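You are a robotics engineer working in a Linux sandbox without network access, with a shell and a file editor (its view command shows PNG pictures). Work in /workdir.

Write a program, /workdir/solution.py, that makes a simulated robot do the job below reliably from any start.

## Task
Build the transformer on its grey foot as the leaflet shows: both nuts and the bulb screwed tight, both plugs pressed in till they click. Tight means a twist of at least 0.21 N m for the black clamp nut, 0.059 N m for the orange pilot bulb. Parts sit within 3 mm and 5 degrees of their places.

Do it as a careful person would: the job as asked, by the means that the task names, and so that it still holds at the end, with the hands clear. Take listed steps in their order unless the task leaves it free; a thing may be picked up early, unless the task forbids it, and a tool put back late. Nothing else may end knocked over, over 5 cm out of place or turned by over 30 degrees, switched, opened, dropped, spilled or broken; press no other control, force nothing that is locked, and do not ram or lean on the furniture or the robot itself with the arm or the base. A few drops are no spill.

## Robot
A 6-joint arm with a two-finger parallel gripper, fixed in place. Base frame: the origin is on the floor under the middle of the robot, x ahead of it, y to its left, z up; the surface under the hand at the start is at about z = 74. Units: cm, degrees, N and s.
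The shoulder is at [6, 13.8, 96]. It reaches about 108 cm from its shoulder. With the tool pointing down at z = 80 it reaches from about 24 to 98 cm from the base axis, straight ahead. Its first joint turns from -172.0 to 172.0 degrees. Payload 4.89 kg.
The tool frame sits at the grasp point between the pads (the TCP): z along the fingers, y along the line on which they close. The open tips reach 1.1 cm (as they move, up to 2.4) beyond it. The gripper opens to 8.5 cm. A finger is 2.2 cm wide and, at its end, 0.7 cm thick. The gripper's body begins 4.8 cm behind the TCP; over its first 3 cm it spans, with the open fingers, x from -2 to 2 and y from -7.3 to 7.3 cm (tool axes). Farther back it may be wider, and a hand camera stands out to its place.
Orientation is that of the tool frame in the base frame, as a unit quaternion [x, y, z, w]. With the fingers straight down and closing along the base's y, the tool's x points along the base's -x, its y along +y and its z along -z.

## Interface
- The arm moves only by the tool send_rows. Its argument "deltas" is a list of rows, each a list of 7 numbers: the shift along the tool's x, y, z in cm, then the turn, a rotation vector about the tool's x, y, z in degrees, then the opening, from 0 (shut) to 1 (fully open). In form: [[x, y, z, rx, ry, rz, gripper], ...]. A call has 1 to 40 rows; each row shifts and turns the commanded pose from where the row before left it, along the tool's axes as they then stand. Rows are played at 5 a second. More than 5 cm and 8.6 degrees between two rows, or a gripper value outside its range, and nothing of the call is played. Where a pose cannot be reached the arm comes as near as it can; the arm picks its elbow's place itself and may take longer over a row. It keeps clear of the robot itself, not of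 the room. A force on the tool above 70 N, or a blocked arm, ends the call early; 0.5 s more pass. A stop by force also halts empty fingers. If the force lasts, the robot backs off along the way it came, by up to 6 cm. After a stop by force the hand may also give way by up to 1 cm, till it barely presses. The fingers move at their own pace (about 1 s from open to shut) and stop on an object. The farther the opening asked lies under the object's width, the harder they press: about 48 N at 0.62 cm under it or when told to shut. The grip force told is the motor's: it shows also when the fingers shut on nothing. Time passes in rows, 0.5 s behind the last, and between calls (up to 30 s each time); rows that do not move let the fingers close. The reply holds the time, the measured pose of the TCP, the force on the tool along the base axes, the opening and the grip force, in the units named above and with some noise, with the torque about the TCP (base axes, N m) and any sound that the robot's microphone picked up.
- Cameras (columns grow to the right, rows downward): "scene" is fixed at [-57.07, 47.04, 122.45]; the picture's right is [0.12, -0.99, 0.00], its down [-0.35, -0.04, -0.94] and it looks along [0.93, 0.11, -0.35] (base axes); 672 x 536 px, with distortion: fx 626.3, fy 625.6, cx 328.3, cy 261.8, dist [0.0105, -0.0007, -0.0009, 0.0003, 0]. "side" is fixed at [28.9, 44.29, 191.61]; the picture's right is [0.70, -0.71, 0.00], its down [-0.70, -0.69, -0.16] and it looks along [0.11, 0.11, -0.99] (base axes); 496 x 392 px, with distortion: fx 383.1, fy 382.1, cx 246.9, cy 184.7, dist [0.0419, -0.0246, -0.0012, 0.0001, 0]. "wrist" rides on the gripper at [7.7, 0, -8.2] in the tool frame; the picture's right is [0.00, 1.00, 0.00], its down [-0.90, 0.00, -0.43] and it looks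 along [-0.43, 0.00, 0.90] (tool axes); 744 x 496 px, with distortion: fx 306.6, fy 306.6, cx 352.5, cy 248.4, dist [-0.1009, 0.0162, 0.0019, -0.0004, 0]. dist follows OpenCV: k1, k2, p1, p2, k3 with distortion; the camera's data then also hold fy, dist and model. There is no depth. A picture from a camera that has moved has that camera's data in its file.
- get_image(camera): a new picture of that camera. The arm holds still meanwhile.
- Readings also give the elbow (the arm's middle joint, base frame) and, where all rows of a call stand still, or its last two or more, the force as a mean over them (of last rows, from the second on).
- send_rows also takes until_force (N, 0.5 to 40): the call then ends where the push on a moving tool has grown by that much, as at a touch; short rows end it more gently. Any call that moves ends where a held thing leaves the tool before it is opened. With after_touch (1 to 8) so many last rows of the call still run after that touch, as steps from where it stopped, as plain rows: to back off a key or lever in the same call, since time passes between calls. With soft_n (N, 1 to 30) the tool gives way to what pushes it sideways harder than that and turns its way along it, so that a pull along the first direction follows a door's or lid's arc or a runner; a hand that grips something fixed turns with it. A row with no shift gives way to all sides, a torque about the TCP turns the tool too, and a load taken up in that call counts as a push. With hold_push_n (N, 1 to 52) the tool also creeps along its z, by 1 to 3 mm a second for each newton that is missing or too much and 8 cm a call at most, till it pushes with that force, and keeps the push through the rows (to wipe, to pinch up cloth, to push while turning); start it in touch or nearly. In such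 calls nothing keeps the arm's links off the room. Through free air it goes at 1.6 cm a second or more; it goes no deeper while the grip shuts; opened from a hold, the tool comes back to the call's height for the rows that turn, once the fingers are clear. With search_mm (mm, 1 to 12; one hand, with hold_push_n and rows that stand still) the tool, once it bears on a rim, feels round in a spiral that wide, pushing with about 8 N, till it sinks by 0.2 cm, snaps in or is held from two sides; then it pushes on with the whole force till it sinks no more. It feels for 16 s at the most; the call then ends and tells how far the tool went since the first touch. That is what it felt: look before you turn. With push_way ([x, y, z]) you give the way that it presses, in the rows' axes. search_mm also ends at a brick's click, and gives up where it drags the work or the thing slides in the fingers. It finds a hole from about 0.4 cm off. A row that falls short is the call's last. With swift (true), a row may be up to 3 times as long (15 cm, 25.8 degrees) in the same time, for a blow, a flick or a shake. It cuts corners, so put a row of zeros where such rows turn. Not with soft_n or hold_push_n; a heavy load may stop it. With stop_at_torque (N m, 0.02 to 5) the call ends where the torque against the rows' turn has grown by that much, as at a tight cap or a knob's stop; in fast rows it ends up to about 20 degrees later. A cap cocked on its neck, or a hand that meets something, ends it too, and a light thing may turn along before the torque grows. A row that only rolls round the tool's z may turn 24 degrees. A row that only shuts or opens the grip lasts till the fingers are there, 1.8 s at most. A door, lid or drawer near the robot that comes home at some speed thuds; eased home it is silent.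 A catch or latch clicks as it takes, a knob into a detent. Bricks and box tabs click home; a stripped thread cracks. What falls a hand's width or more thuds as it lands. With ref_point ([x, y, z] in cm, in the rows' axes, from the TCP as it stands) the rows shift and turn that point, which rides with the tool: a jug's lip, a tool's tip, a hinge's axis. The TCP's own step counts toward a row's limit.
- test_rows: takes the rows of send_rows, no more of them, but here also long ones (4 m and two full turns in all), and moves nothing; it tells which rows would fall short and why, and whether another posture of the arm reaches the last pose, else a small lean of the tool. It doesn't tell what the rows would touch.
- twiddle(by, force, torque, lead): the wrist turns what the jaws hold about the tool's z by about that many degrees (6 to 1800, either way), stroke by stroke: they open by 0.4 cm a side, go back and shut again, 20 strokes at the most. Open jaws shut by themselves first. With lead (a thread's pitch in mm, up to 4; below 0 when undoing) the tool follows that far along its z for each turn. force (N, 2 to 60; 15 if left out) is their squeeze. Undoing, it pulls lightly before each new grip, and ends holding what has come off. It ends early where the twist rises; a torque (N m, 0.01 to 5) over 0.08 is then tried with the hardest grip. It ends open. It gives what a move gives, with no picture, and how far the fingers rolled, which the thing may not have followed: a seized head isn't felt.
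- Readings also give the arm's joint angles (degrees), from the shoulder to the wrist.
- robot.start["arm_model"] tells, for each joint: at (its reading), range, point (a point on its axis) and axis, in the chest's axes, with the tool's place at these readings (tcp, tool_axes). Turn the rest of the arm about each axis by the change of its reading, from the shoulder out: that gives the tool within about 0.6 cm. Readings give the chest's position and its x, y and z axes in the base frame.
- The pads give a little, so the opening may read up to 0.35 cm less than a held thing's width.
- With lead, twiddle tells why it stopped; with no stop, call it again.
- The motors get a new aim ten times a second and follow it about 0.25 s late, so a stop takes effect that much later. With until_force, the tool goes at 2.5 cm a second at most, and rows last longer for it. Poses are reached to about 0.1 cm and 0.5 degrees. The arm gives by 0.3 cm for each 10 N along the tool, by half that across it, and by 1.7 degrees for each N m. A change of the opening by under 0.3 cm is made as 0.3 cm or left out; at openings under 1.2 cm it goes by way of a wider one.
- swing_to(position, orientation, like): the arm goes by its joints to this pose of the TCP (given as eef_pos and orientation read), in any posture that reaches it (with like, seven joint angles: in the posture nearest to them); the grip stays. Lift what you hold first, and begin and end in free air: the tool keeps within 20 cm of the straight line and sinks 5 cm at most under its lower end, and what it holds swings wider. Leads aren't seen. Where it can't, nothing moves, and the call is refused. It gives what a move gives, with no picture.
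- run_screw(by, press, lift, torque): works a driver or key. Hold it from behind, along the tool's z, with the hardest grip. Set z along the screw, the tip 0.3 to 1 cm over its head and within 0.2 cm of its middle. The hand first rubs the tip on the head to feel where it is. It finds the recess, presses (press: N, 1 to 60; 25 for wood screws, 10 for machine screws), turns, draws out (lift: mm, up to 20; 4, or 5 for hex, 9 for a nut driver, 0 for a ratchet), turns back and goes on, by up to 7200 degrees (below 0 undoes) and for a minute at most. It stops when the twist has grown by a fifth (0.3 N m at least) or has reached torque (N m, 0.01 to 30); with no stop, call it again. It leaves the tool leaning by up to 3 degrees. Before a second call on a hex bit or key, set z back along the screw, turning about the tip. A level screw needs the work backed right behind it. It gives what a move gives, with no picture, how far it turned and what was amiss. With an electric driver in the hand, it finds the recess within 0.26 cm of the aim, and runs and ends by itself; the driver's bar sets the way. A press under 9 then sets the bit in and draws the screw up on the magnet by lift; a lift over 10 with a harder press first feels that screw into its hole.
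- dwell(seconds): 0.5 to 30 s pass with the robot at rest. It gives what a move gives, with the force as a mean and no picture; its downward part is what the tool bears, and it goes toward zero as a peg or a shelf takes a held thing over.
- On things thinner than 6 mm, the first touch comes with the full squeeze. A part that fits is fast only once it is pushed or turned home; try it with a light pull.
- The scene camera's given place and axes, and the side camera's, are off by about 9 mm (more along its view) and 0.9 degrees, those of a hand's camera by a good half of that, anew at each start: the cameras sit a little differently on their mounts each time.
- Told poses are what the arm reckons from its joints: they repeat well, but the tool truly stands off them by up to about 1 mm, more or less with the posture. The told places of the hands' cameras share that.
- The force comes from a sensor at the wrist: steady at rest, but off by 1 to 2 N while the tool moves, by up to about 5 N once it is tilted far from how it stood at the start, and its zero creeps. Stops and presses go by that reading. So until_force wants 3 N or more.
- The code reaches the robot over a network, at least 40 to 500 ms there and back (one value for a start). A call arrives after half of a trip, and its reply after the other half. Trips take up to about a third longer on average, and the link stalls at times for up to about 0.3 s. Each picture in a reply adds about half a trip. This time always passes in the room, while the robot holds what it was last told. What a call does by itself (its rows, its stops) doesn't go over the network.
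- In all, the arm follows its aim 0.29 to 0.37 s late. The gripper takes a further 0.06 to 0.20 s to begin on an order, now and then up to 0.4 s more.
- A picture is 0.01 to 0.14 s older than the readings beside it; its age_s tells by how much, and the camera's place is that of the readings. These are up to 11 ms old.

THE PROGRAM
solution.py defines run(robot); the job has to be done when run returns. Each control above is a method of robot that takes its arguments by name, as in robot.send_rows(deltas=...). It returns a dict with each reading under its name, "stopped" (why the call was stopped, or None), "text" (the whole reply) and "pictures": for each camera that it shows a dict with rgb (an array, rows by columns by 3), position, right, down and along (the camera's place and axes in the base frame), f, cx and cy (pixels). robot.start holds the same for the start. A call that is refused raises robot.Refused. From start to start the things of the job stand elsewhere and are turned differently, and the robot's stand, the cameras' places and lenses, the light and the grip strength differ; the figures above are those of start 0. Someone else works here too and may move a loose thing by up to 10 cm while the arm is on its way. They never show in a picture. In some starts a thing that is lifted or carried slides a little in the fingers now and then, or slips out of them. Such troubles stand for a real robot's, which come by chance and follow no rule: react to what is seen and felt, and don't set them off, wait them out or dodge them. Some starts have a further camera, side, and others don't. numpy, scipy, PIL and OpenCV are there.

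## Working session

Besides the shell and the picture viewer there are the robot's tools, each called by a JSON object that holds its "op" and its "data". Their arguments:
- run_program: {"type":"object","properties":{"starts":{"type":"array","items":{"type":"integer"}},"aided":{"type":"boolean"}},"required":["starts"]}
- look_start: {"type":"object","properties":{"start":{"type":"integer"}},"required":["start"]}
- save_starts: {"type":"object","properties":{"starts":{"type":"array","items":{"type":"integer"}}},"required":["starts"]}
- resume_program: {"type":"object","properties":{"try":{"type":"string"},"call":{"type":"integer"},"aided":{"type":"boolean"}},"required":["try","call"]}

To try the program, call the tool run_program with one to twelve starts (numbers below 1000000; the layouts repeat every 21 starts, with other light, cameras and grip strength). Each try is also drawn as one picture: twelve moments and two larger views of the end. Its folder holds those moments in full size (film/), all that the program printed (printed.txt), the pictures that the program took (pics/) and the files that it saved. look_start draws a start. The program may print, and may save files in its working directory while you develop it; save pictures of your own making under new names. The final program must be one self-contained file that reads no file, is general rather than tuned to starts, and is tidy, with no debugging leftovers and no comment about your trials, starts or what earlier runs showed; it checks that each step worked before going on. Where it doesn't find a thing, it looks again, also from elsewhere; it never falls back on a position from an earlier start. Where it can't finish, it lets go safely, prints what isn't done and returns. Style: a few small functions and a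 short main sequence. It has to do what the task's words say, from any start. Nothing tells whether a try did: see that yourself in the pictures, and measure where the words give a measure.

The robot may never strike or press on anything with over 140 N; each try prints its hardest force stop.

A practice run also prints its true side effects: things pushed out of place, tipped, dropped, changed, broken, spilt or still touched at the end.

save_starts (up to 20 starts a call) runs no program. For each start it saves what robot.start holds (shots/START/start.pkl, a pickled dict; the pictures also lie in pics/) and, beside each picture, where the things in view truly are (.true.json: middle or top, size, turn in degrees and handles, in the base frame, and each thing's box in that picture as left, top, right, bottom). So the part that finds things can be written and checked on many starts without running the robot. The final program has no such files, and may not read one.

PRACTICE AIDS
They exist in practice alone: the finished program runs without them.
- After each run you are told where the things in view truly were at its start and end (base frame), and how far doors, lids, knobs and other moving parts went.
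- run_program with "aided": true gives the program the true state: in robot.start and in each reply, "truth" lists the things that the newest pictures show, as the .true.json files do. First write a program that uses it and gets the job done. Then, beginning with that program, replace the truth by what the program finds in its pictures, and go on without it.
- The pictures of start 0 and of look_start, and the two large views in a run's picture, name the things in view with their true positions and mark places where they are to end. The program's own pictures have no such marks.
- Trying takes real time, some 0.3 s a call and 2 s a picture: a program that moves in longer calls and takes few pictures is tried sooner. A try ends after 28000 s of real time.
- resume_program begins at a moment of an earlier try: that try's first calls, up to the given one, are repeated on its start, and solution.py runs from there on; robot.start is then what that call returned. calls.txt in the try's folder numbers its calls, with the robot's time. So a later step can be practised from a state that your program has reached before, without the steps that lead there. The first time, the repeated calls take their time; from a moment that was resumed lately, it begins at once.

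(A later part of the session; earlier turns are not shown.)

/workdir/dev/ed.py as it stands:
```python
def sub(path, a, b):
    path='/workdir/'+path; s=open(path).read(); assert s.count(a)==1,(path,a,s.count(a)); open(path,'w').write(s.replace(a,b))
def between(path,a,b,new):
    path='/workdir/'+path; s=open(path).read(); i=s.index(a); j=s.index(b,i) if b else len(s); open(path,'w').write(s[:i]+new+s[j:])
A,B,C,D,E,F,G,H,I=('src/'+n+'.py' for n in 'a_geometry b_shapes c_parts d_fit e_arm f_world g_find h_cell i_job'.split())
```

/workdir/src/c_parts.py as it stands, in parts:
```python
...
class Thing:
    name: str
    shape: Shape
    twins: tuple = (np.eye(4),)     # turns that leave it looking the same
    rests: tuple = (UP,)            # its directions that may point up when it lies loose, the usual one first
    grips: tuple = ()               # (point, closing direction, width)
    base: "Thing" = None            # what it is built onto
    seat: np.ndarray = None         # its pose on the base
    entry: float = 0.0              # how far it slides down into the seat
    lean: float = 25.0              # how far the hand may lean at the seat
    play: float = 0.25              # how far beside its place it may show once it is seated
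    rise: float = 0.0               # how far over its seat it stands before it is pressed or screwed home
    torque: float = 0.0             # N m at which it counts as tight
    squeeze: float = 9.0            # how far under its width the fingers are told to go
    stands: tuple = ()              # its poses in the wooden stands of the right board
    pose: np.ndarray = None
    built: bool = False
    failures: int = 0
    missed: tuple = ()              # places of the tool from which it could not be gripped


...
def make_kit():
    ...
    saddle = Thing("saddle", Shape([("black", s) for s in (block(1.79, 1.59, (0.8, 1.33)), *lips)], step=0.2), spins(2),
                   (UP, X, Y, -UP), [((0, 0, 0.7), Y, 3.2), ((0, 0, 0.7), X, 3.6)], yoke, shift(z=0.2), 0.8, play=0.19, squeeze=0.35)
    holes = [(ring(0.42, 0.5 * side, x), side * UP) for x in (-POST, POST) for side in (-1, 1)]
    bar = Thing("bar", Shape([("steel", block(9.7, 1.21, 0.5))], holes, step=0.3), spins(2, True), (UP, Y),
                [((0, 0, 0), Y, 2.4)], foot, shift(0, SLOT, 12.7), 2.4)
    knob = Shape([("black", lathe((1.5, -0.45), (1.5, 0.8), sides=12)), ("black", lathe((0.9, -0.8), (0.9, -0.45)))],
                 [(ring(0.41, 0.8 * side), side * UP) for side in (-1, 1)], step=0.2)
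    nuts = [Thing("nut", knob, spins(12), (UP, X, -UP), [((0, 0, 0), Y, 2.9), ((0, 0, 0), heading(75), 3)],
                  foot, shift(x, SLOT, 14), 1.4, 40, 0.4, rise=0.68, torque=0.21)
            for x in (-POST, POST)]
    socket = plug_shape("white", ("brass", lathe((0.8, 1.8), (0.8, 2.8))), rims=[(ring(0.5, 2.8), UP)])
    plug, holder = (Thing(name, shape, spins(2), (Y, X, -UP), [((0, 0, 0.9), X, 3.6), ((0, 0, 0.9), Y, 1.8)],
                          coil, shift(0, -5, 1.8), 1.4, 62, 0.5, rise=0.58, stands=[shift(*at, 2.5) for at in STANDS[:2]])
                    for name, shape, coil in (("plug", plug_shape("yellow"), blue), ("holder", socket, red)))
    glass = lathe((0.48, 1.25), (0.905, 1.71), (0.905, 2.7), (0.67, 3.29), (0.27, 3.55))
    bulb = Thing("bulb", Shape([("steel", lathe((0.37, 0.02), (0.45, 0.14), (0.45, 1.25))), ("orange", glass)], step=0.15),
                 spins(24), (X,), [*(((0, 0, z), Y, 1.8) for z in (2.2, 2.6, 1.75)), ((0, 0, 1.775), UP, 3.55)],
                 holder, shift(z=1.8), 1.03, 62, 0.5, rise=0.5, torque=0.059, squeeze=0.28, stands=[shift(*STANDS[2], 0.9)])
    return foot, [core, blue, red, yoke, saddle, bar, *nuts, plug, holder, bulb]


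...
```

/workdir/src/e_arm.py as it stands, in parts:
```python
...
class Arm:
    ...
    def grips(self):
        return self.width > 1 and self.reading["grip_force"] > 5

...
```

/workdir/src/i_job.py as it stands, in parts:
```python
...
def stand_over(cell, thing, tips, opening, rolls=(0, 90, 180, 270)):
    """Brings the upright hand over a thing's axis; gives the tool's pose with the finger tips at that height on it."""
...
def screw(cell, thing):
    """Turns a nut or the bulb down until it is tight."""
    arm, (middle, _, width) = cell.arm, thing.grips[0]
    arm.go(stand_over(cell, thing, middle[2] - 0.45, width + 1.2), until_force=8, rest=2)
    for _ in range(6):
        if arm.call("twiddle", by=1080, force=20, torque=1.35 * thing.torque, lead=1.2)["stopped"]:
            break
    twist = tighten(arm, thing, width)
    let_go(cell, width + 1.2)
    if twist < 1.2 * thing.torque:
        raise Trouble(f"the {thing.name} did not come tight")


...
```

```bash
cd /workdir/dev && cat > t.py <<'E'
from ed import *
sub(C,'''    squeeze: float = 9.0 ''','''    pinch: float = 0.0              # the height on it of the finger tips that screw it
    squeeze: float = 9.0 ''')
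sub(C,"rise=0.68, torque=0.21)","rise=0.68, torque=0.21, pinch=-0.45)")
sub(C,"rise=0.5, torque=0.059, squeeze=0.28, stands","rise=0.5, torque=0.059, pinch=2.05, squeeze=0.28,\n                 stands")
sub(I,'''    arm, (middle, _, width) = cell.arm, thing.grips[0]
    arm.go(stand_over(cell, thing, middle[2] - 0.45, width + 1.2), until_force=8, rest=2)''','''    arm, width = cell.arm, thing.grips[0][2]
    arm.go(stand_over(cell, thing, thing.pinch, width + 1.2), until_force=8, rest=2)''')
E
python t.py; cd ..; ls -ld --time-style=full-iso runs/029*/log.txt
```

```text
-rw-r--r-- 1 agent agent 36219 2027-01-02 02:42:06.825924717 +0000 runs/029_start10/log.txt
-rw-r--r-- 1 agent agent 29448 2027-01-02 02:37:25.621912856 +0000 runs/029_start14/log.txt
-rw-r--r-- 1 agent agent 30456 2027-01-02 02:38:58.621916779 +0000 runs/029_start15/log.txt
-rw-r--r-- 1 agent agent 30922 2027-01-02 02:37:01.573911842 +0000 runs/029_start16/log.txt
```

{"op": "run_program", "data": {"starts": [17,19,20,5,0,1,3,32]}}

```text
start 17: the program ran to its end; ended at 948 s after 421 calls; force stops 1, the hardest at 70 N; side effects: none; picture: runs/030_start17/film.png
truly, at the start (base frame, cm): transformer foot middle [33.2, 58.6, 81.3], turned 99.0 degrees; iron core middle [-14.5, 58.3, 75.0], turned 124.0 degrees; blue coil middle [9.0, 84.8, 76.6], turned -62.0 degrees; red coil middle [46.5, 37.9, 76.6], turned 125.0 degrees; iron yoke middle [13.6, 39.0, 75.5], turned 113.0 degrees; rubber saddle middle [-3.2, 58.2, 75.6], turned -8.0 degrees; clamp bar middle [2.3, 68.8, 76.2], turned 9.0 degrees; black clamp nut middle [66.3, 84.5, 74.8], turned 69.0 degrees; black clamp nut middle [79.9, 72.2, 75.0], turned 19.0 degrees; yellow link plug middle [60.5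, 43.7, 75.8], turned -173.0 degrees; white bulb holder middle [49.7, 56.3, 74.9], turned -111.0 degrees; orange pilot bulb middle [57.9, 65.8, 75.8], turned 44.0 degrees; left transformer parts board middle [4.1, 56.9, 74.8], turned 9.0 degrees; transformer leaflet middle [38.0, 83.1, 87.3], turned 0.0 degrees
truly, at the end (base frame, cm): transformer foot middle [33.2, 58.6, 81.3], turned 100.0 degrees; iron core middle [32.2, 58.4, 79.7], turned 99.0 degrees; blue coil middle [34.8, 55.3, 80.4], turned 100.0 degrees; red coil middle [33.5, 62.1, 80.4], turned 98.0 degrees; iron yoke middle [32.2, 58.5, 84.6], turned 98.0 degrees; rubber saddle middle [32.2, 58.4, 85.5], turned -81.0 degrees; clamp bar middle [32.2, 58.3, 86.7], turned 100.0 degrees; black clamp nut middle [33.5, 50.3, 88.8], turned 22.0 degrees; black clamp nut middle [30.8, 66.5, 88.8], turned -8.0 degrees; yellow link plug middle [37.7, 55.8, 79.8], turned -80.0 degrees; white bulb holder middle [36.5, 62.6, 80.3], turned -82.0 degrees; orange pilot bulb middle [36.6, 62.6, 83.2], turned -90.0 degrees; transformer leaflet middle [38.0, 83.1, 87.3], turned 0.0 degrees; left transformer parts board middle [4.1, 56.9, 74.8], turned 9.0 degrees; right transformer parts board middle [70.1, 53.6, 75.2], turned 6.0 degrees

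start 19: the program ran to its end; ended at 1108 s after 540 calls; force stops 0; side effects: none; picture: runs/030_start19/film.png
truly, at the start (base frame, cm): transformer foot middle [52.9, -50.1, 81.3], turned -135.0 degrees; iron core middle [59.7, -29.3, 78.8], turned -57.0 degrees; blue coil middle [44.2, -40.9, 76.6], turned 120.0 degrees; red coil middle [19.3, -39.1, 76.6], turned -119.0 degrees; iron yoke middle [47.5, -20.8, 75.0], turned 62.0 degrees; rubber saddle middle [80.8, -17.5, 75.6], turned -13.0 degrees; clamp bar middle [85.2, -26.1, 76.2], turned -110.0 degrees; black clamp nut middle [19.8, -89.8, 74.8], turned 20.0 degrees; black clamp nut middle [60.3, -58.3, 74.8], turned -131.0 degrees; yellow link plug middle [28.1, -90.3, 74.9], turned 14.0 degrees; white bulb holder middle [32.4, -45.2, 74.9], turned -70.0 degrees; orange pilot bulb middle [29.1, -61.7, 75.8], turned -70.0 degrees; right transformer parts board middle [30.1, -72.6, 75.2], turned -127.0 degrees
truly, at the end (base frame, cm): transformer foot middle [52.9, -50.1, 81.3], turned -135.0 degrees; iron core middle [53.6, -50.8, 79.7], turned -135.0 degrees; blue coil middle [54.6, -47.0, 80.4], turned -135.0 degrees; red coil middle [49.8, -51.9, 80.4], turned -135.0 degrees; iron yoke middle [53.7, -50.8, 84.6], turned 45.0 degrees; rubber saddle middle [53.7, -50.8, 85.5], turned -135.0 degrees; clamp bar middle [53.6, -50.8, 86.7], turned -135.0 degrees; black clamp nut middle [47.8, -56.6, 88.8], turned 32.0 degrees; black clamp nut middle [59.4, -45.0, 88.8], turned -151.0 degrees; yellow link plug middle [6.0, -59.4, 74.9], turned -61.0 degrees; white bulb holder middle [32.4, -45.2, 74.9], turned -70.0 degrees; orange pilot bulb middle [20.8, -74.9,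 76.7], turned 92.0 degrees; right transformer parts board middle [30.1, -72.6, 75.2], turned -127.0 degrees
! Trouble: the fingers missed the plug.
! Trouble: the plug can't be gripped so that it goes in.
! Trouble: the plug can't be gripped so that it goes in.
! GAVE UP plug

start 20: the program ran to its end; ended at 849 s after 381 calls; force stops 0; side effects: none; picture: runs/030_start20/film.png
truly, at the start (base frame, cm): transformer foot middle [58.7, -44.4, 81.3], turned -23.0 degrees; iron core middle [73.8, -38.0, 77.9], turned 127.0 degrees; blue coil middle [72.0, -17.6, 77.5], turned 36.0 degrees; red coil middle [30.8, -83.8, 77.5], turned -38.0 degrees; iron yoke middle [81.9, 0.6, 75.5], turned 21.0 degrees; rubber saddle middle [81.2, -14.9, 75.6], turned 152.0 degrees; clamp bar middle [86.4, -27.4, 76.2], turned -135.0 degrees; black clamp nut middle [41.7, -57.1, 75.0], turned 25.0 degrees; black clamp nut middle [19.4, -66.5, 75.7], turned 58.0 degrees; yellow link plug middle [33.9, -48.0, 74.9], turned -10.0 degrees; white bulb holder middle [34.6, -37.6, 74.9], turned -104.0 degrees; orange pilot bulb middle [21.6, -54.9, 74.9], turned 112.0 degrees; right transformer parts board middle [33.8, -68.5, 75.2], turned -134.0 degrees
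truly, at the end (base frame, cm): transformer foot middle [58.7, -44.4, 81.3], turned -23.0 degrees; iron core middle [59.1, -43.5, 79.7], turned 157.0 degrees; blue coil middle [55.1, -43.9, 80.4], turned -24.0 degrees; red coil middle [61.5, -46.6, 80.4], turned -25.0 degrees; iron yoke middle [59.1, -43.5, 84.6], turned -23.0 degrees; rubber saddle middle [59.1, -43.5, 85.5], turned 157.0 degrees; clamp bar middle [59.2, -43.5, 86.7], turned 157.0 degrees; black clamp nut middle [51.6, -40.3, 88.8], turned 106.0 degrees; black clamp nut middle [66.7, -46.7, 88.8], turned 111.0 degrees; yellow link plug middle [53.9, -46.7, 79.8], turned 156.0 degrees; white bulb holder middle [60.3, -49.4, 80.3], turned 155.0 degrees; orange pilot bulb middle [60.3, -49.4, 83.2], turned 49.0 degrees; transformer leaflet middle [77.8, -60.9, 87.3], turned -135.0 degrees; right transformer parts board middle [33.8, -68.5, 75.2], turned -134.0 degrees; left transformer parts board middle [77.9, -18.9, 74.8], turned -135.0 degrees

start 5: the program ran to its end; ended at 1177 s after 589 calls; force stops 0; side effects: none; picture: runs/030_start5/film.png
truly, at the start (base frame, cm): transformer foot middle [71.9, 18.0, 81.3], turned 74.0 degrees; iron core middle [64.8, 36.9, 78.8], turned -31.0 degrees; blue coil middle [48.6, 25.9, 76.6], turned -166.0 degrees; red coil middle [91.0, -13.8, 76.6], turned 171.0 degrees; iron yoke middle [47.4, 56.9, 75.5], turned -123.0 degrees; rubber saddle middle [59.3, 63.2, 75.2], turned 152.0 degrees; clamp bar middle [78.2, 49.8, 76.2], turned -87.0 degrees; black clamp nut middle [76.8, -34.2, 74.8], turned -87.0 degrees; black clamp nut middle [77.6, -9.9, 75.7], turned 58.0 degrees; yellow link plug middle [55.8, 19.0,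 74.9], turned 59.0 degrees; white bulb holder middle [54.4, 11.3, 74.9], turned -27.0 degrees; orange pilot bulb middle [66.3, -34.7, 74.9], turned 66.0 degrees; right transformer parts board middle [66.6, -19.6, 75.2], turned -82.0 degrees
truly, at the end (base frame, cm): transformer foot middle [71.9, 18.0, 81.3], turned 74.0 degrees; iron core middle [70.9, 18.3, 79.7], turned 74.0 degrees; blue coil middle [71.8, 14.4, 80.4], turned 74.0 degrees; red coil middle [73.8, 21.1, 80.4], turned 73.0 degrees; iron yoke middle [70.8, 18.2, 84.6], turned -107.0 degrees; rubber saddle middle [70.8, 18.2, 85.5], turned -107.0 degrees; clamp bar middle [71.0, 18.3, 86.7], turned -106.0 degrees; black clamp nut middle [68.6, 10.5, 88.8], turned 26.0 degrees; black clamp nut middle [73.2, 26.2, 88.8], turned 83.0 degrees; yellow link plug middle [74.7, 13.6, 79.8], turned 74.0 degrees; white bulb holder middle [76.7, 20.2, 80.3], turned 73.0 degrees; orange pilot bulb middle [76.8, 20.1, 83.2], turned -45.0 degrees; transformer leaflet middle [93.1, 17.0, 87.3], turned -90.0 degrees; left transformer parts board middle [66.2, 49.2, 74.8], turned -87.0 degrees
! Trouble: the bulb is not to be found.
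! Trouble: the saddle does not sit in its place.
! Trouble: the saddle does not sit in its place.

start 0: the program ran to its end; ended at 995 s after 438 calls; force stops 0; side effects: none; picture: runs/030_start0/film.png
truly, at the start (base frame, cm): transformer foot middle [42.7, 56.8, 81.3], turned -53.0 degrees; iron core middle [23.5, 50.5, 77.9], turned 16.0 degrees; blue coil middle [19.1, 61.0, 77.5], turned -131.0 degrees; red coil middle [80.1, 37.7, 77.3], turned 42.0 degrees; iron yoke middle [9.8, 85.1, 75.9], turned -60.0 degrees; rubber saddle middle [36.9, 89.8, 74.7], turned -58.0 degrees; clamp bar middle [25.1, 86.7, 76.2], turned -33.0 degrees; black clamp nut middle [83.5, 24.4, 74.8], turned 83.0 degrees; black clamp nut middle [76.1, 48.0, 74.8], turned -61.0 degrees; yellow link plug middle [29.6, 46.0, 74.9], turned 73.0 degrees; white bulb holder middle [60.7, 51.5, 74.9], turned -153.0 degrees; orange pilot bulb middle [63.7, 15.1, 75.8], turned -14.0 degrees; right transformer parts board middle [64.4, 27.1, 75.2], turned -32.0 degrees
truly, at the end (base frame, cm): transformer foot middle [42.7, 56.8, 81.3], turned -53.0 degrees; iron core middle [43.5, 57.4, 79.7], turned 126.0 degrees; blue coil middle [39.8, 59.1, 80.4], turned -54.0 degrees; red coil middle [44.0, 53.4, 80.4], turned -55.0 degrees; iron yoke middle [43.5, 57.5, 84.6], turned -54.0 degrees; rubber saddle middle [43.5, 57.5, 85.5], turned -54.0 degrees; clamp bar middle [43.5, 57.4, 86.7], turned -53.0 degrees; black clamp nut middle [48.4, 50.8, 88.8], turned 110.0 degrees; black clamp nut middle [38.6, 64.0, 88.8], turned 22.0 degrees; yellow link plug middle [37.3, 57.3, 79.8], turned 126.0 degrees; white bulb holder middle [41.5, 51.7, 80.3],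 turned 125.0 degrees; orange pilot bulb middle [41.5, 51.7, 83.2], turned -130.0 degrees; transformer leaflet middle [60.4, 71.6, 87.3], turned -44.0 degrees; left transformer parts board middle [18.6, 76.6, 74.8], turned -33.0 degrees; right transformer parts board middle [64.4, 27.1, 75.2], turned -32.0 degrees
! Trouble: the arm stopped on its way: stopped in row 5: the held thing left the tool; the commanded pose is now the measured one.
! Trouble: no free way.
! Trouble: the holder does not sit in its place.

start 1: the program ran to its end; ended at 1117 s after 473 calls; force stops 0; side effects: none; picture: runs/030_start1/film.png
truly, at the start (base frame, cm): transformer foot middle [64.6, -7.0, 81.3], turned 104.0 degrees; iron core middle [86.0, 20.7, 77.9], turned -164.0 degrees; blue coil middle [58.5, 18.7, 77.5], turned -118.0 degrees; red coil middle [53.5, -30.9, 77.5], turned -27.0 degrees; iron yoke middle [49.0, 20.3, 75.9], turned -83.0 degrees; rubber saddle middle [43.5, 40.2, 74.7], turned -67.0 degrees; clamp bar middle [74.0, 31.4, 76.2], turned -75.0 degrees; black clamp nut middle [47.8, -55.1, 75.7], turned 154.0 degrees; black clamp nut middle [75.7, -40.0, 75.7], turned -83.0 degrees; yellow link plug middle [71.4, -56.2, 74.9], turned -82.0 degrees; white bulb holder middle [56.8, -60.6, 74.9], turned -131.0 degrees; orange pilot bulb middle [61.3, -51.3, 75.8], turned 129.0 degrees; left transformer parts board middle [62.4, 28.3, 74.8], turned -75.0 degrees; transformer leaflet middle [88.1, -8.0, 87.3], turned -90.0 degrees
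truly, at the end (base frame, cm): transformer foot middle [64.6, -7.0, 81.3], turned 104.0 degrees; iron core middle [63.6, -7.3, 79.7], turned 104.0 degrees; blue coil middle [66.4, -10.2, 80.4], turned 104.0 degrees; red coil middle [64.6, -3.4, 80.4], turned 104.0 degrees; iron yoke middle [63.6, -7.2, 84.6], turned 104.0 degrees; rubber saddle middle [63.6, -7.1, 85.5], turned 104.0 degrees; clamp bar middle [63.6, -7.2, 86.7], turned -76.0 degrees; black clamp nut middle [61.6, 0.7, 88.8], turned 147.0 degrees; black clamp nut middle [65.6, -15.2, 88.8], turned -121.0 degrees; yellow link plug middle [69.3, -9.5, 79.8], turned 104.0 degrees; white bulb holder middle [67.6, -2.7, 80.3], turned 104.0 degrees; orange pilot bulb middle [67.6, -2.7, 83.2], turned -165.0 degrees; transformer leaflet middle [88.1, -8.0, 87.3], turned -90.0 degrees; left transformer parts board middle [62.4, 28.3, 74.8], turned -75.0 degrees; right transformer parts board middle [59.9, -42.5, 75.2], turned -77.0 degrees
! Trouble: the arm stopped on its way: stopped in row 4: the held thing left the tool; the commanded pose is now the measured one.
! Trouble: the arm stopped on its way: stopped in row 3: the held thing left the tool; the commanded pose is now the measured one.
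! Trouble: the arm stopped on its way: stopped in row 7: the held thing left the tool; the commanded pose is now the measured one.

start 3: the program ran to its end; ended at 1243 s after 560 calls; force stops 0; side effects: none; picture: runs/030_start3/film.png
truly, at the start (base frame, cm): transformer foot middle [37.0, 57.7, 81.3], turned 111.0 degrees; iron core middle [10.2, 42.6, 78.8], turned -21.0 degrees; blue coil middle [8.5, 83.0, 76.6], turned -48.0 degrees; red coil middle [57.5, 55.4, 77.5], turned -117.0 degrees; iron yoke middle [16.0, 66.5, 75.9], turned -78.0 degrees; rubber saddle middle [18.9, 58.4, 75.2], turned -69.0 degrees; clamp bar middle [3.1, 68.9, 76.2], turned 18.0 degrees; black clamp nut middle [65.0, 64.7, 75.7], turned 102.0 degrees; black clamp nut middle [83.0, 49.7, 75.7], turned -10.0 degrees; yellow link plug middle [60.5, 39.4, 75.0], turned 8.0 degrees; white bulb holder middle [74.8, 77.0, 74.9], turned 126.0 degrees; orange pilot bulb middle [76.3, 51.1, 75.8], turned -75.0 degrees; left transformer parts board middle [6.9, 57.5, 74.8], turned 18.0 degrees
truly, at the end (base frame, cm): transformer foot middle [37.0, 57.7, 81.3], turned 111.0 degrees; iron core middle [36.1, 57.3, 79.7], turned 111.0 degrees; blue coil middle [39.2, 54.8, 80.4], turned 111.0 degrees; red coil middle [36.6, 61.2, 80.4], turned 110.0 degrees; iron yoke middle [36.1, 57.2, 84.6], turned -68.0 degrees; rubber saddle middle [36.1, 57.2, 85.5], turned -68.0 degrees; clamp bar middle [36.0, 57.2, 86.7], turned 111.0 degrees; black clamp nut middle [39.0, 49.6, 88.8], turned 143.0 degrees; black clamp nut middle [33.1, 64.9, 88.8], turned -3.0 degrees; yellow link plug middle [42.0, 55.9, 79.8], turned -69.0 degrees; white bulb holder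 middle [39.5, 62.2, 80.3], turned -71.0 degrees; orange pilot bulb middle [39.5, 62.2, 83.2], turned 91.0 degrees; transformer leaflet middle [38.0, 83.1, 87.3], turned 0.0 degrees; right transformer parts board middle [69.5, 57.9, 75.2], turned 9.0 degrees; left transformer parts board middle [6.8, 57.5, 74.8], turned 18.0 degrees
! Trouble: the arm stopped on its way: stopped in row 4: the held thing left the tool; the commanded pose is now the measured one.
! Trouble: the holder does not go in.
! Trouble: the holder does not sit in its place.

start 32: the program ran to its end; ended at 780 s after 409 calls; force stops 0; side effects: none; picture: runs/030_start32/film.png
truly, at the start (base frame, cm): transformer foot middle [35.8, 57.5, 81.3], turned -68.0 degrees; iron core middle [6.9, 45.2, 78.8], turned -3.0 degrees; blue coil middle [-9.8, 39.3, 77.1], turned 38.0 degrees; red coil middle [63.5, 63.8, 77.5], turned 116.0 degrees; iron yoke middle [26.4, 37.1, 75.0], turned 158.0 degrees; rubber saddle middle [16.2, 54.1, 75.2], turned 37.0 degrees; clamp bar middle [2.7, 69.6, 76.2], turned -1.0 degrees; black clamp nut middle [81.7, 48.3, 75.7], turned -16.0 degrees; black clamp nut middle [73.5, 60.7, 75.7], turned -151.0 degrees; yellow link plug middle [78.1, 46.5, 75.8], turned 21.0 degrees; white bulb holder middle [69.9, 50.9, 75.8], turned -151.0 degrees; orange pilot bulb middle [74.2, 78.2, 74.9], turned 77.0 degrees
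truly, at the end (base frame, cm): transformer foot middle [35.8, 57.5, 81.3], turned -68.0 degrees; iron core middle [36.8, 57.9, 79.7], turned 112.0 degrees; blue coil middle [33.7, 60.4, 80.4], turned -67.0 degrees; red coil middle [36.4, 53.9, 80.4], turned -68.0 degrees; iron yoke middle [37.0, 58.0, 84.6], turned -66.0 degrees; rubber saddle middle [37.1, 57.9, 85.5], turned 115.0 degrees; clamp bar middle [2.7, 69.6, 76.2], turned -1.0 degrees; black clamp nut middle [81.7, 48.3, 75.7], turned -16.0 degrees; black clamp nut middle [73.5, 60.7, 75.7], turned -151.0 degrees; yellow link plug middle [78.1, 46.5, 75.8], turned 21.0 degrees; white bulb holder middle [69.9, 50.9, 75.8], turned -151.0 degrees; orange pilot bulb middle [103.0, 72.5, 74.9], turned -102.0 degrees; transformer leaflet middle [38.0, 83.1, 87.3], turned 0.0 degrees; right transformer parts board middle [68.6, 58.3, 75.2], turned 12.0 degrees
! Trouble: the bulb is not to be found.
! Trouble: there is no way to take the bulb.
! Trouble: the yoke does not sit in its place.
! Trouble: the yoke does not sit in its place.
! Trouble: the saddle does not sit in its place.
! Trouble: the saddle does not sit in its place.
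! Trouble: the saddle does not sit in its place.
! GAVE UP saddle
```

```bash
cd /workdir && python dev/sum.py 030 | cut -c1-520
```

```text
030_start0: | park@32 SL58 slid f-0.05 | core@58 L0 | blue@80 L0
      [! Trouble: the arm stopped on its way: stopped in row 5: the held thing left the tool; the commanded] (blue coil 1.1 [-4.59  5.58  0.53]) L10 | red@128 L6 off0.14 | yoke@150 L3 | sadd@172 L9
      [! Trouble: no free way.] L4 low0.64 | bar@219 L3 | nut@241 L1 | nut@263 L1 | plug@285 L44 d0.8 s0.1 off0.23 off0.16 | hold@319 L38 d0.6 s0.5 r0.1 off0.14 sh0.56 yaw-4
      [! Trouble: the holder does not sit in its place.] off0.17 L5 d0.5 s0.1 off0.16 | bulb@397 L0 f-0.03 T0.1 | end@438 t=1086
030_start1: | park@32 SL51 f0.08 | core@58 L0
      [! Trouble: the arm stopped on its way: stopped in row 4: the held thing left the tool; the commanded] (core 0.51 [ 7.48 -6.91  0.95]) L7
      [! Trouble: the arm stopped on its way: stopped in row 3: the held thing left the tool; the commanded] L7 | blue@143 L0 | red@165 L12 | yoke@187 L1 | sadd@209 L2
      [! Trouble: the arm stopped on its way: stopped in row 7: the held thing left the tool; the commanded] (saddle 1.17 [-3.17  3.56  1.  ]) L4 slid f0.16 | bar@260 L3 d0.6 s0.0 | nut@283 L1 | nut@305 L1 | plug@327 SL45 L6 d0.5 s0.4 r-0.0 | hold@380 SL46 L0 s-0.1 | bulb@432 L0 slid f-0.2 T0.1 | end@473 t=1124
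030_start17: | park@32 SL45 f0.23 d1.0 s-0.1 | core@59 BL37 (core 0.81 [-4.81  8.8  -0.01]) BL37 L0 | blue@107 BL8 L0 | red@144 L0 | yoke@166 L8 | sadd@188 L2 slid f0.21 | bar@213 L3 d0.5 s-0.1 | nut@236 BL42 L1 | nut@273 L38 | plug@295 L46 d0.5 s0.0 | hold@329 BL0 L45 d0.6 s0.4 r0.1 off0.23 off0.14 | bulb@379 L0 f-0.11 T0.1 | end@421 t=1104
030_start19: | park@32 SL51 f0.09 | core@58 L0 | blue@80 L0 | red@102 L0 | yoke@124 L2 | sadd@146 L3 low0.61 | bar@168 L4 | nut@190 L1 | nut@212 L12 | plug@234 BL15
      [! Trouble: the fingers missed the plug.] (plug 0.97 [-7.25  2.09  0.03]) BL16 BL14 BL13 BL17 BL16 BL16 BL16 BL16
      [! Trouble: the plug can't be gripped so that it goes in.] BL15 BL15 BL17 BL14 BL15 BL16 BL17 BL23
      [! Trouble: the plug can't be gripped so that it goes in.]
      [! GAVE UP plug] | end@540 t=999
030_start20: | park@32 BL2 SL52 f0.06 | core@73 L0 | blue@95 L0 | red@117 L0 | yoke@139 L6 | sadd@161 L4 low0.59 low0.63 | bar@183 L7 | nut@205 L8 | nut@227 L1 | plug@249 BL1 L44 s0.0 off0.21 off0.14 | hold@297 L38 (holder 1.05 [ 6.27 -3.22 -0.02]) L46 d0.6 s0.0 off0.19 | bulb@341 L0 slid f-0.13 low0.62 T0.11 | end@381 t=955
030_start3: | park@32 BL3 HEARD 'thud'}
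      [! Trouble: the arm stopped on its way: stopped in row 4: the held thing left the tool; the commanded] (bulb 0.85 [-2.34  4.07  0.92]) (bulb 0.58 [ 1.17  0.09 -0.58]) BL3 (bulb 0.56 [ 3.63  0.02 -0.46]) BL3 SL59 f-0.03 | core@128 L0 | blue@150 L0 slid f-0.04 | red@175 L0 | yoke@197 L1 | sadd@219 L18 slid f0.08 | bar@244 L2 | nut@266 L1 | nut@288 L8 | plug@310 L58 | hold@342 BL33 L52 d0.5 s0.4 r0.3 d0.5 s0.4 r0.3 d0.5 s0.4 r0.3
      [! Trouble: the holder does not go in.] L53 d0.5 s0.3 r0.3 off0.28
      [! Trouble: the holder does not sit in its place.] off0.26 L5 d0.5 s0.5 r0.4 d0.9 s0.2 | bulb@515 L8 f-0.09 T0.1 | end@560 t=1479
030_start32: | park@32 (bulb 0.5 [ 3.58 -1.4   1.02]) (bulb 0.67 [ 2.26 -0.01 -0.96]) (bulb 0.46 [ 1.26 -0.5   0.91]) (bulb 0.51 [ 2.61  0.15 -1.67]) (bulb 0.64 [ 2.39  0.28 -1.  ]) (bulb 0.4 [-0.07 -0.9   0.96])
      [! Trouble: the bulb is not to be found.] (bulb 0.4 [ 1.03 -1.47 -0.07]) (bulb 0.44 [ 0.05  0.12 -0.21])
      [! Trouble: there is no way to take the bulb.] | core@108 L0 | blue@130 L8 | red@152 L0 | yoke@174 L1 low0.63 off0.19
      [! Trouble: the yoke does not sit in its place.] off0.16 L2 low0.6 slid f-0.04 off0.18
      [! Trouble: the yoke does not sit in its place.] off0.25 L0 slid f-0.08 | sadd@288 L22 slid f0.37 off0.26
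      [! Trouble: the saddle does not sit in its place.] off0.22 L9 slid f0.37 off0.26
      [! Trouble: the saddle does not sit in its place.] off0.29 sh0.55 L4 slid f0.74 off0.32
      [! Trouble: the saddle does not sit in its place.]
      [! GAVE UP saddle] | end@409 t=817
030_start5: | park@32 BL3 (bulb 0.72 [-0.14 -1.65 -0.74]) (bulb 0.59 [ 0.77 -0.73  1.16]) (bulb 0.89 [ 0.97 -0.24 -1.63]) (bulb 0.77 [ 0.48 -0.6   1.14]) (bulb 0.61 [ 0.85 -0.15 -1.02])
      [! Trouble: the bulb is not to be found.] (bulb 0.61 [ 4.4  -2.32 -0.56]) BL16 SL51 f-0.11 slid f-0.14 d0.8 s-0.0 | core@160 L0 | blue@182 L1 off0.14 | red@204 L0 | yoke@226 L10 | sadd@248 L17 slid f0.34 low0.55 off0.22
      [! Trouble: the saddle does not sit in its place.] off0.22 L3 slid f0.25 low0.64 off0.25
      [! Trouble: the saddle does not sit in its place.] off0.30 L2 | bar@362 L2 | nut@384 L1 | nut@406 L1 | plug@428 BL3 SL43 L6 low0.58 d0.9 s0.0 | hold@495 SL53 L7 d0.5 s-0.0 | bulb@548 L0 low0.61 f-0. T0.11 off0.14 | end@589 t=1208
```

```bash
cd /workdir && awk '/^== plug/{f=1} f' runs/030_start19/log.txt | tr -s ' ' | cut -c1-200 | grep -v ' pic ' | head -64; grep ^found runs/030_start19/log.txt
```

```text
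== plug 234 t=511
 #235 461s 12 p=24.17 -88.54 83.95 F=0.4 -0.5 0.1 M=-0.01 0.21 -0.03 w=3.76/0 
 #237 464s 8 p=28.94 -87.88 84.72 F=-1.1 -0.3 0.6 M=0.05 -0.19 0.05 w=3.76/0 
locate plug 1.28 [0.01 0. 0.05]
 #239 472s 2 p=28.94 -87.89 84.73 F=-0.9 -0.2 0.4 M=0.08 -0.16 0.03 w=5.24/0 
 #240 475s 12 p=27.81 -89.88 81.60 F=0.1 0.4 0.2 M=-0.06 0.03 0.02 w=5.24/0 
take plug shift [0.04 0.47] [0.92 0.92] lean 15.0 grasp [0. 1.82 0.98] [1. 0. 0.] [ 0. -0.97 0.26] 5.2 None
 #242 477s 3 p=28.11 -90.25 79.53 F=-0.5 -0.7 0.7 M=0.14 -0.03 0.04 w=5.24/0 
 #243 480s 3 until_force=8 p=28.26 -91.13 76.78 F=-0.2 -0.2 0.8 M=0.02 -0.02 0.04 w=5.24/0 
 #244 482s 2 p=28.26 -91.13 76.79 F=-0.6 -0.2 1.0 M=0.11 -0.05 0.06 w=0.0/32 
! Trouble: the fingers missed the plug.
 #245 483s 2 p=28.26 -91.13 76.79 F=-0.7 -0.2 1.1 M=0.14 -0.07 0.06 w=0.0/32 
 #246 485s 5 p=27.88 -89.89 81.58 F=0.1 -0.2 0.2 M=0.13 0.09 -0.02 w=0.0/32 
 #247 486s 3 until_force=25 p=27.86 -89.90 82.59 F=0.1 -0.2 0.5 M=0.08 0.04 0.01 w=0.0/32 
 #248 487s 2 until_force=10 p=27.86 -89.90 82.59 F=0.2 -0.1 0.4 M=0.03 0.10 -0.01 w=0.0/32 
 #249 491s 14 p=50.46 -49.30 101.41 F=0.1 0.8 0.6 M=-0.05 0.03 0.01 w=0.0/32 
 #251 494s 9 p=51.96 -41.11 99.43 F=-0.2 -0.8 0.7 M=0.25 -0.01 0.02 w=0.0/32 
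 #253 497s 8 p=39.15 -47.33 95.86 F=1.3 -0.6 0.3 M=0.13 0.28 0.09 w=0.0/32 
 #255 500s 8 p=29.27 -70.17 95.07 F=-0.6 -0.2 0.8 M=-0.05 0.01 0.01 w=0.0/32 
 #257 504s 17 p=32.59 -73.13 95.20 F=-0.3 -0.3 0.7 M=0.05 -0.02 0.02 w=0.0/32 
 #259 507s 9 p=35.19 -65.21 93.27 F=-0.4 0.1 0.8 M=0.05 -0.07 0.04 w=0.0/32 
 #261 510s 9 p=24.11 -88.56 83.96 F=0.8 -0.7 0.5 M=0.07 0.21 0.01 w=0.0/32 
 #263 513s 8 p=28.91 -87.89 84.67 F=-1.0 -0.1 1.0 M=0.03 -0.11 0.04 w=0.0/32 
locate plug 0.97 [-7.25 2.09 0.03]
 #265 516s 6 p=19.73 -88.43 85.08 F=0.0 0.4 1.2 M=-0.03 0.05 0.00 w=0.0/32 q3=25.9/26.1 
 #267 519s 9 p=17.31 -87.11 84.41 F=0.5 -0.1 0.8 M=0.08 0.10 0.02 w=0.0/32 
locate plug 1.31 [ 0.02 -0.03 -0.02]
 #269 526s 2 p=17.31 -87.11 84.40 F=0.4 -0.1 0.7 M=0.08 0.08 0.01 w=5.16/0 
 #270 531s 18 p=20.38 -87.15 81.44 F=-0.5 -0.4 0.9 M=0.09 0.03 0.05 w=5.16/0 
take plug shift [0.02 1.03] [0.92 0.88] lean 16.0 grasp [0. 1.82 0.41] [-1. 0. 0.] [ 0. -0.97 0.26] 5.2 None
 #272 532s 3 p=20.59 -87.59 79.64 F=0.3 -0.4 0.5 M=0.13 0.15 0.02 w=5.16/0 
 #273 535s 3 until_force=8 p=20.84 -88.45 76.67 F=-0.1 -0.3 0.6 M=0.06 0.00 0.05 w=5.16/0 
 #274 537s 2 p=20.83 -88.46 76.69 F=0.1 -0.2 0.8 M=0.06 0.10 0.02 w=3.6/45 
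 #275 538s 3 p=20.85 -88.45 79.14 F=-0.2 -0.4 0.6 M=0.11 0.02 -0.01 w=3.6/45 
 #276 545s 30 p=5.67 -59.19 79.39 F=0.2 -0.6 0.6 M=0.03 0.02 0.02 w=3.6/45 
 #277 548s 10 until_force=5 p=5.92 -59.25 76.72 F=0.0 -1.4 2.7 M=0.07 -0.04 0.03 w=3.6/45 stopped in row 10: touch 
 #278 549s 2 p=5.92 -59.24 76.72 F=0.1 -0.7 1.4 M=0.03 -0.01 0.03 w=4.48/0 
 #279 551s 5 p=6.62 -60.41 81.55 F=0.2 0.3 0.9 M=-0.08 0.08 0.04 w=4.48/0 
 #280 554s 9 p=9.44 -57.39 84.19 F=-0.3 -0.2 0.9 M=0.06 0.02 -0.02 w=4.48/0 
 #282 559s 18 p=7.58 -57.68 84.70 F=0.1 0.2 0.6 M=0.01 0.03 0.00 w=4.48/0 
locate plug 1.23 [ 0.12 0.09 -0.07]
 #284 566s 2 p=7.58 -57.68 84.70 F=0.1 0.1 0.5 M=0.05 0.01 0.00 w=5.16/0 
 #285 569s 13 p=6.56 -60.27 81.56 F=-0.4 0.4 1.5 M=-0.06 -0.11 0.01 w=5.16/0 
take plug shift [0.01 0.47] [0.92 0.93] lean 14.0 grasp [ 0. -1.82 0.41] [1. 0. 0.] [0. 0.97 0.26] 5.2 None
 #287 571s 3 p=6.29 -59.87 79.61 F=-0.5 -0.4 0.8 M=0.02 -0.09 0.01 w=5.16/0 
 #288 573s 3 until_force=8 p=5.90 -59.21 76.63 F=-0.2 -1.0 1.2 M=0.04 -0.04 0.02 w=5.16/0 
 #289 575s 2 p=5.90 -59.21 76.64 F=-0.3 -1.1 1.6 M=0.02 0.00 0.02 w=3.6/45 
 #290 576s 3 p=5.91 -59.25 79.13 F=-0.1 0.0 -0.3 M=-0.03 0.01 0.00 w=3.6/45 
 #291 578s 3 p=5.80 -59.24 79.54 F=0.3 0.0 0.4 M=-0.04 0.10 0.05 w=3.6/45 
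 #292 581s 10 until_force=5 p=5.81 -59.25 76.67 F=0.4 -0.4 2.0 M=-0.05 0.02 0.03 w=3.6/45 stopped in row 10: touch 
 #293 582s 2 p=5.81 -59.25 76.67 F=0.0 0.0 1.3 M=-0.05 -0.02 0.04 w=4.48/0 
 #294 584s 5 p=6.47 -60.36 81.49 F=-1.1 -0.3 0.9 M=0.03 -0.19 -0.03 w=4.48/0 
 #295 587s 9 p=9.36 -57.30 84.24 F=-0.7 -0.1 0.6 M=0.03 -0.08 0.04 w=4.48/0 
 #297 591s 17 p=7.65 -57.69 84.73 F=-0.0 -0.0 0.7 M=0.02 0.00 0.01 w=4.48/0 
locate plug 1.24 [0. 0.04 0.02]
 #299 598s 2 p=7.65 -57.68 84.73 F=0.0 0.0 0.6 M=0.04 0.01 0.01 w=5.16/0 
 #300 602s 16 p=6.37 -60.22 81.60 F=0.3 -0.3 0.9 M=0.05 0.05 0.03 w=5.16/0 
take plug shift [0.04 0.38] [0.9 0.87] lean 13.0 grasp [ 0. -1.82 0.41] [-1. 0. 0.] [0. 0.97 0.26] 5.2 None
 #302 604s 3 p=6.09 -59.82 79.74 F=0.0 -0.6 1.8 M=-0.01 0.06 0.03 w=5.16/0 
 #303 607s 3 until_force=8 p=5.74 -59.21 76.75 F=0.4 -0.4 1.6 M=-0.03 0.06 0.03 w=5.16/0 
 #304 608s 2 p=5.74 -59.21 76.76 F=0.4 -0.5 1.9 M=0.02 0.04 0.02 w=3.6/45 
 #305 610s 3 p=5.76 -59.17 79.21 F=0.3 -0.8 0.9 M=0.06 0.04 0.00 w=3.6/45 
 #306 614s 14 p=5.59 -59.64 79.58 F=-0.2 0.1 0.6 M=-0.02 -0.01 0.02 w=3.6/45 
 #307 616s 10 until_force=5 p=5.70 -59.68 76.77 F=-0.1 -0.6 1.9 M=0.11 -0.05 0.00 w=3.6/44 stopped in row 10: touch 
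found foot [ 52.9 -50.1  81.4]; core [ 59.7 -29.3  78.9]; blue coil [ 44.2 -40.9  76.6]; red coil [ 19.4 -39.1  76.6]; yoke [ 47.5 -20.8  75.1]; saddle [ 80.9 -17.5  75.7]; bar [ 85.2 -26.1  76.3]; nut [ 60.3 -58.3  74.9]; nut [ 19.7 -89.8  74.8]; plug [ 28.1 -90.3  74.9]; holder [ 32.4 -45.2  75. ]; bulb [ 29.1 -61.7  75.8]; leaflet [ 69.3 -66.3  87.4]; board [ 74.  -21.8  74.8]; board [ 30.1 -72.6  75.2];
```

```bash
cd /workdir/dev && cat why2.py; cat sim.py; cat mkworlds.py
```

```text
from sim import *
import collections
def diag(L,k):
    cell=world(L)
    if k<10:
        for p in cell.parts[:k]: p.pose=p.base.pose@p.seat
    th=cell.parts[k]; obs=cell.obstacles(th); names=['room']+[t.name for t in cell.things(th)]
    m=apply(th.pose,th.shape.middle)
    print('L',L,th.name,m,'r %.1f'%np.linalg.norm(m[:2]-SHOULDER[:2]),'bearing %.0f'%bearing(m-SHOULDER),'z axis',th.pose[:3,2],'in leaflet',apply(inv(cell.leaflet.pose),m),'in board',apply(inv(cell.boards[1].pose),m))
    def culprit(tools,pts):
        q=joints_for(tools)
        if not allowed(q).all() or q[:,2].min()<BENT: return 'reach'
        r=[room_for(tools,pts,[o]).min() for o in obs]; b=room_for(tools,pts,[]).min()
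        return 'ok' if min(r)>=0 else 'bench' if b<0 else names[np.argmin(r)]
    A=np.array([th.pose@t for t in th.twins]); cnt=collections.defaultdict(collections.Counter); best=0
    for g in grasps(th,False):
        tools=A@g.pose; q=joints_for(tools); ok=(slant(-tools[:,:3,2])<75)&(lowest(tools,hand_points(g.width))>BENCH)&allowed(q)
        if ok.any(): best=max(best,q[ok,2].max())
        for c,i in holds(g,A,MOST_LEAN):
            tool=A[i]@g.pose; cnt[int(slant(-tool[:3,2])//15*15)][culprit(np.array([tool@shift(z=-k) for k in (0,2,5)]),hand_points(g.opening))]+=1
    print('   best q3 %.0f'%best,{a:dict(c) for a,c in sorted(cnt.items())})
if __name__=='__main__':
    for a in sys.argv[1:]: diag(*map(int,a.split(':')))
# sim.py LAYOUT.. : the whole job with a kinematic stub, to test planning
from data import *
import i_job
from i_job import *
from types import SimpleNamespace as NS
class SimArm:
    def __init__(s): s.pose=pose((54.3,13.5,100.6))@turn(y=180); s.width=8.5
    def go(s,*poses,**k):
        for T in poses:
            q=joints_for(T)
            if not allowed(q) or q[2]<5: raise Trouble('out of reach %s'%q.round())
        s.pose=poses[-1]
    def move(s,*poses,**k):
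        try: s.go(*poses); return True
        except Trouble: print('(short)',end=''); return False
    def set_fingers(s,w): s.width=w
def world(L):
    cell=Cell(Fake); cell.arm=SimArm(); cell.look=lambda:NS(eye=(cell.arm.pose@MOUNT)[:3,3])
    for t,p in zip((cell.foot,*cell.parts,cell.leaflet,*cell.boards),pickle.load(open('/workdir/dev/worlds.pkl','rb'))[L]): t.pose=p
    return cell
def simplace(cell,th,target):
    arm=cell.arm
    for _ in range(4):
        cell.close_ups(th); t=time.time(); p=choose(cell,th,target); t=time.time()-t
        g=p.grasp
        print(f" {'' if p.base is th.base else 'S' if p.base else 'B'}{slant(-(p.start@g.pose)[:3,2]):.0f}/{slant(-(p.goal@g.pose)[:3,2]):.0f}"+(f"c{g.cost:.1f}" if g.cost>.6 else '')+(f"({t:.0f}s)" if t>4 else '')+(f"q{q:.0f}" if (q:=joints_for(p.start@g.pose)[2])<20 else ''),end='')
        arm.width=g.opening; arm.go(*p.way); arm.go(p.start@g.pose); arm.width=g.width; th.pose=p.start; cell.held=th; cell.in_hand=inv(g.pose)
        lift(cell); tool=p.goal@g.pose; cell.travel(moved(tool,UP*(th.entry+2 if p.base else 2.5))); arm.go(tool); let_go(cell,g.opening)
        if p.base is target: return
    raise Trouble('loop')
def simjob(L,stop=None):
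    cell=world(L); print('L%d'%L,end='')
    for th,target in [(cell.parts[-1],cell.boards[1])]+[(p,p.base) for p in cell.parts]:
        if stop is not None and cell.parts.index(th)==stop and target is th.base: return cell
        print(' |'+(th.name[:4] if target is th.base else 'park'),end='')
        try:
            simplace(cell,th,target)
            if target is th.base:
                th.pose=th.base.pose@th.seat; cell.close_ups(th)
                if th.rise:
                    T=stand_over(cell,th,*((th.grips[0][0][2]-.45,th.grips[0][2]+1.2) if th.torque else (th.shape.corners[:,2].max(),0)))
                    r=min(room_for(np.array([T@turn(z=a)]),hand_points(round(cell.arm.width,1)),cell.obstacles(th))[0] for a in ([0] if not th.torque else [0]))
                    if r<0: print(' ROOM%.1f'%r,end='')
        except Trouble as e:
            print(' !!',e,end=''); cell.held=None; cell.arm.pose=pose((54.3,13.5,100.6))@turn(y=180)
        if target is th.base: th.pose=th.base.pose@th.seat; th.built=True
    print(flush=True)
if __name__=='__main__':
    for L in map(int,sys.argv[1:]): simjob(L)
# collects start poses (found by the program) per layout into worlds.pkl
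from data import *
import glob,os
W=pickle.load(open('worlds.pkl','rb')) if os.path.exists('worlds.pkl') else {}
if not W:
  C=pickle.load(open('close.pkl','rb'))
  for run,o in C.items():
    D=load(run); cell=Cell(Fake); tr=truth_of(D,cell); P=[o['foot'],*o['parts']]
    for k,th in enumerate(cell.parts):
        if P[k+1] is None and th in tr: P[k+1]=rough(th,tr[th])
    P+=[rough(t,tr[t]) if t in tr else None for t in (cell.leaflet,*cell.boards)]
    W[int(run.split('start')[1])%21]=P
for d in sorted(glob.glob('/workdir/runs/0[2-9]*/log.pkl')):
    L=int(d.split('start')[1].split('/')[0])%21
    if ('seen',d) in W: continue
    W['seen',d]=1; S=pickle.load(open(d,'rb')).get('states')
    if S and min(S)<60 and all(p is not None for p,_ in S[min(S)]['poses']): W[L]=[p for p,_ in S[min(S)]['poses']]
pickle.dump(W,open('worlds.pkl','wb')); print({k:[i for i,p in enumerate(v) if p is None] for k,v in W.items() if isinstance(k,int)})
```

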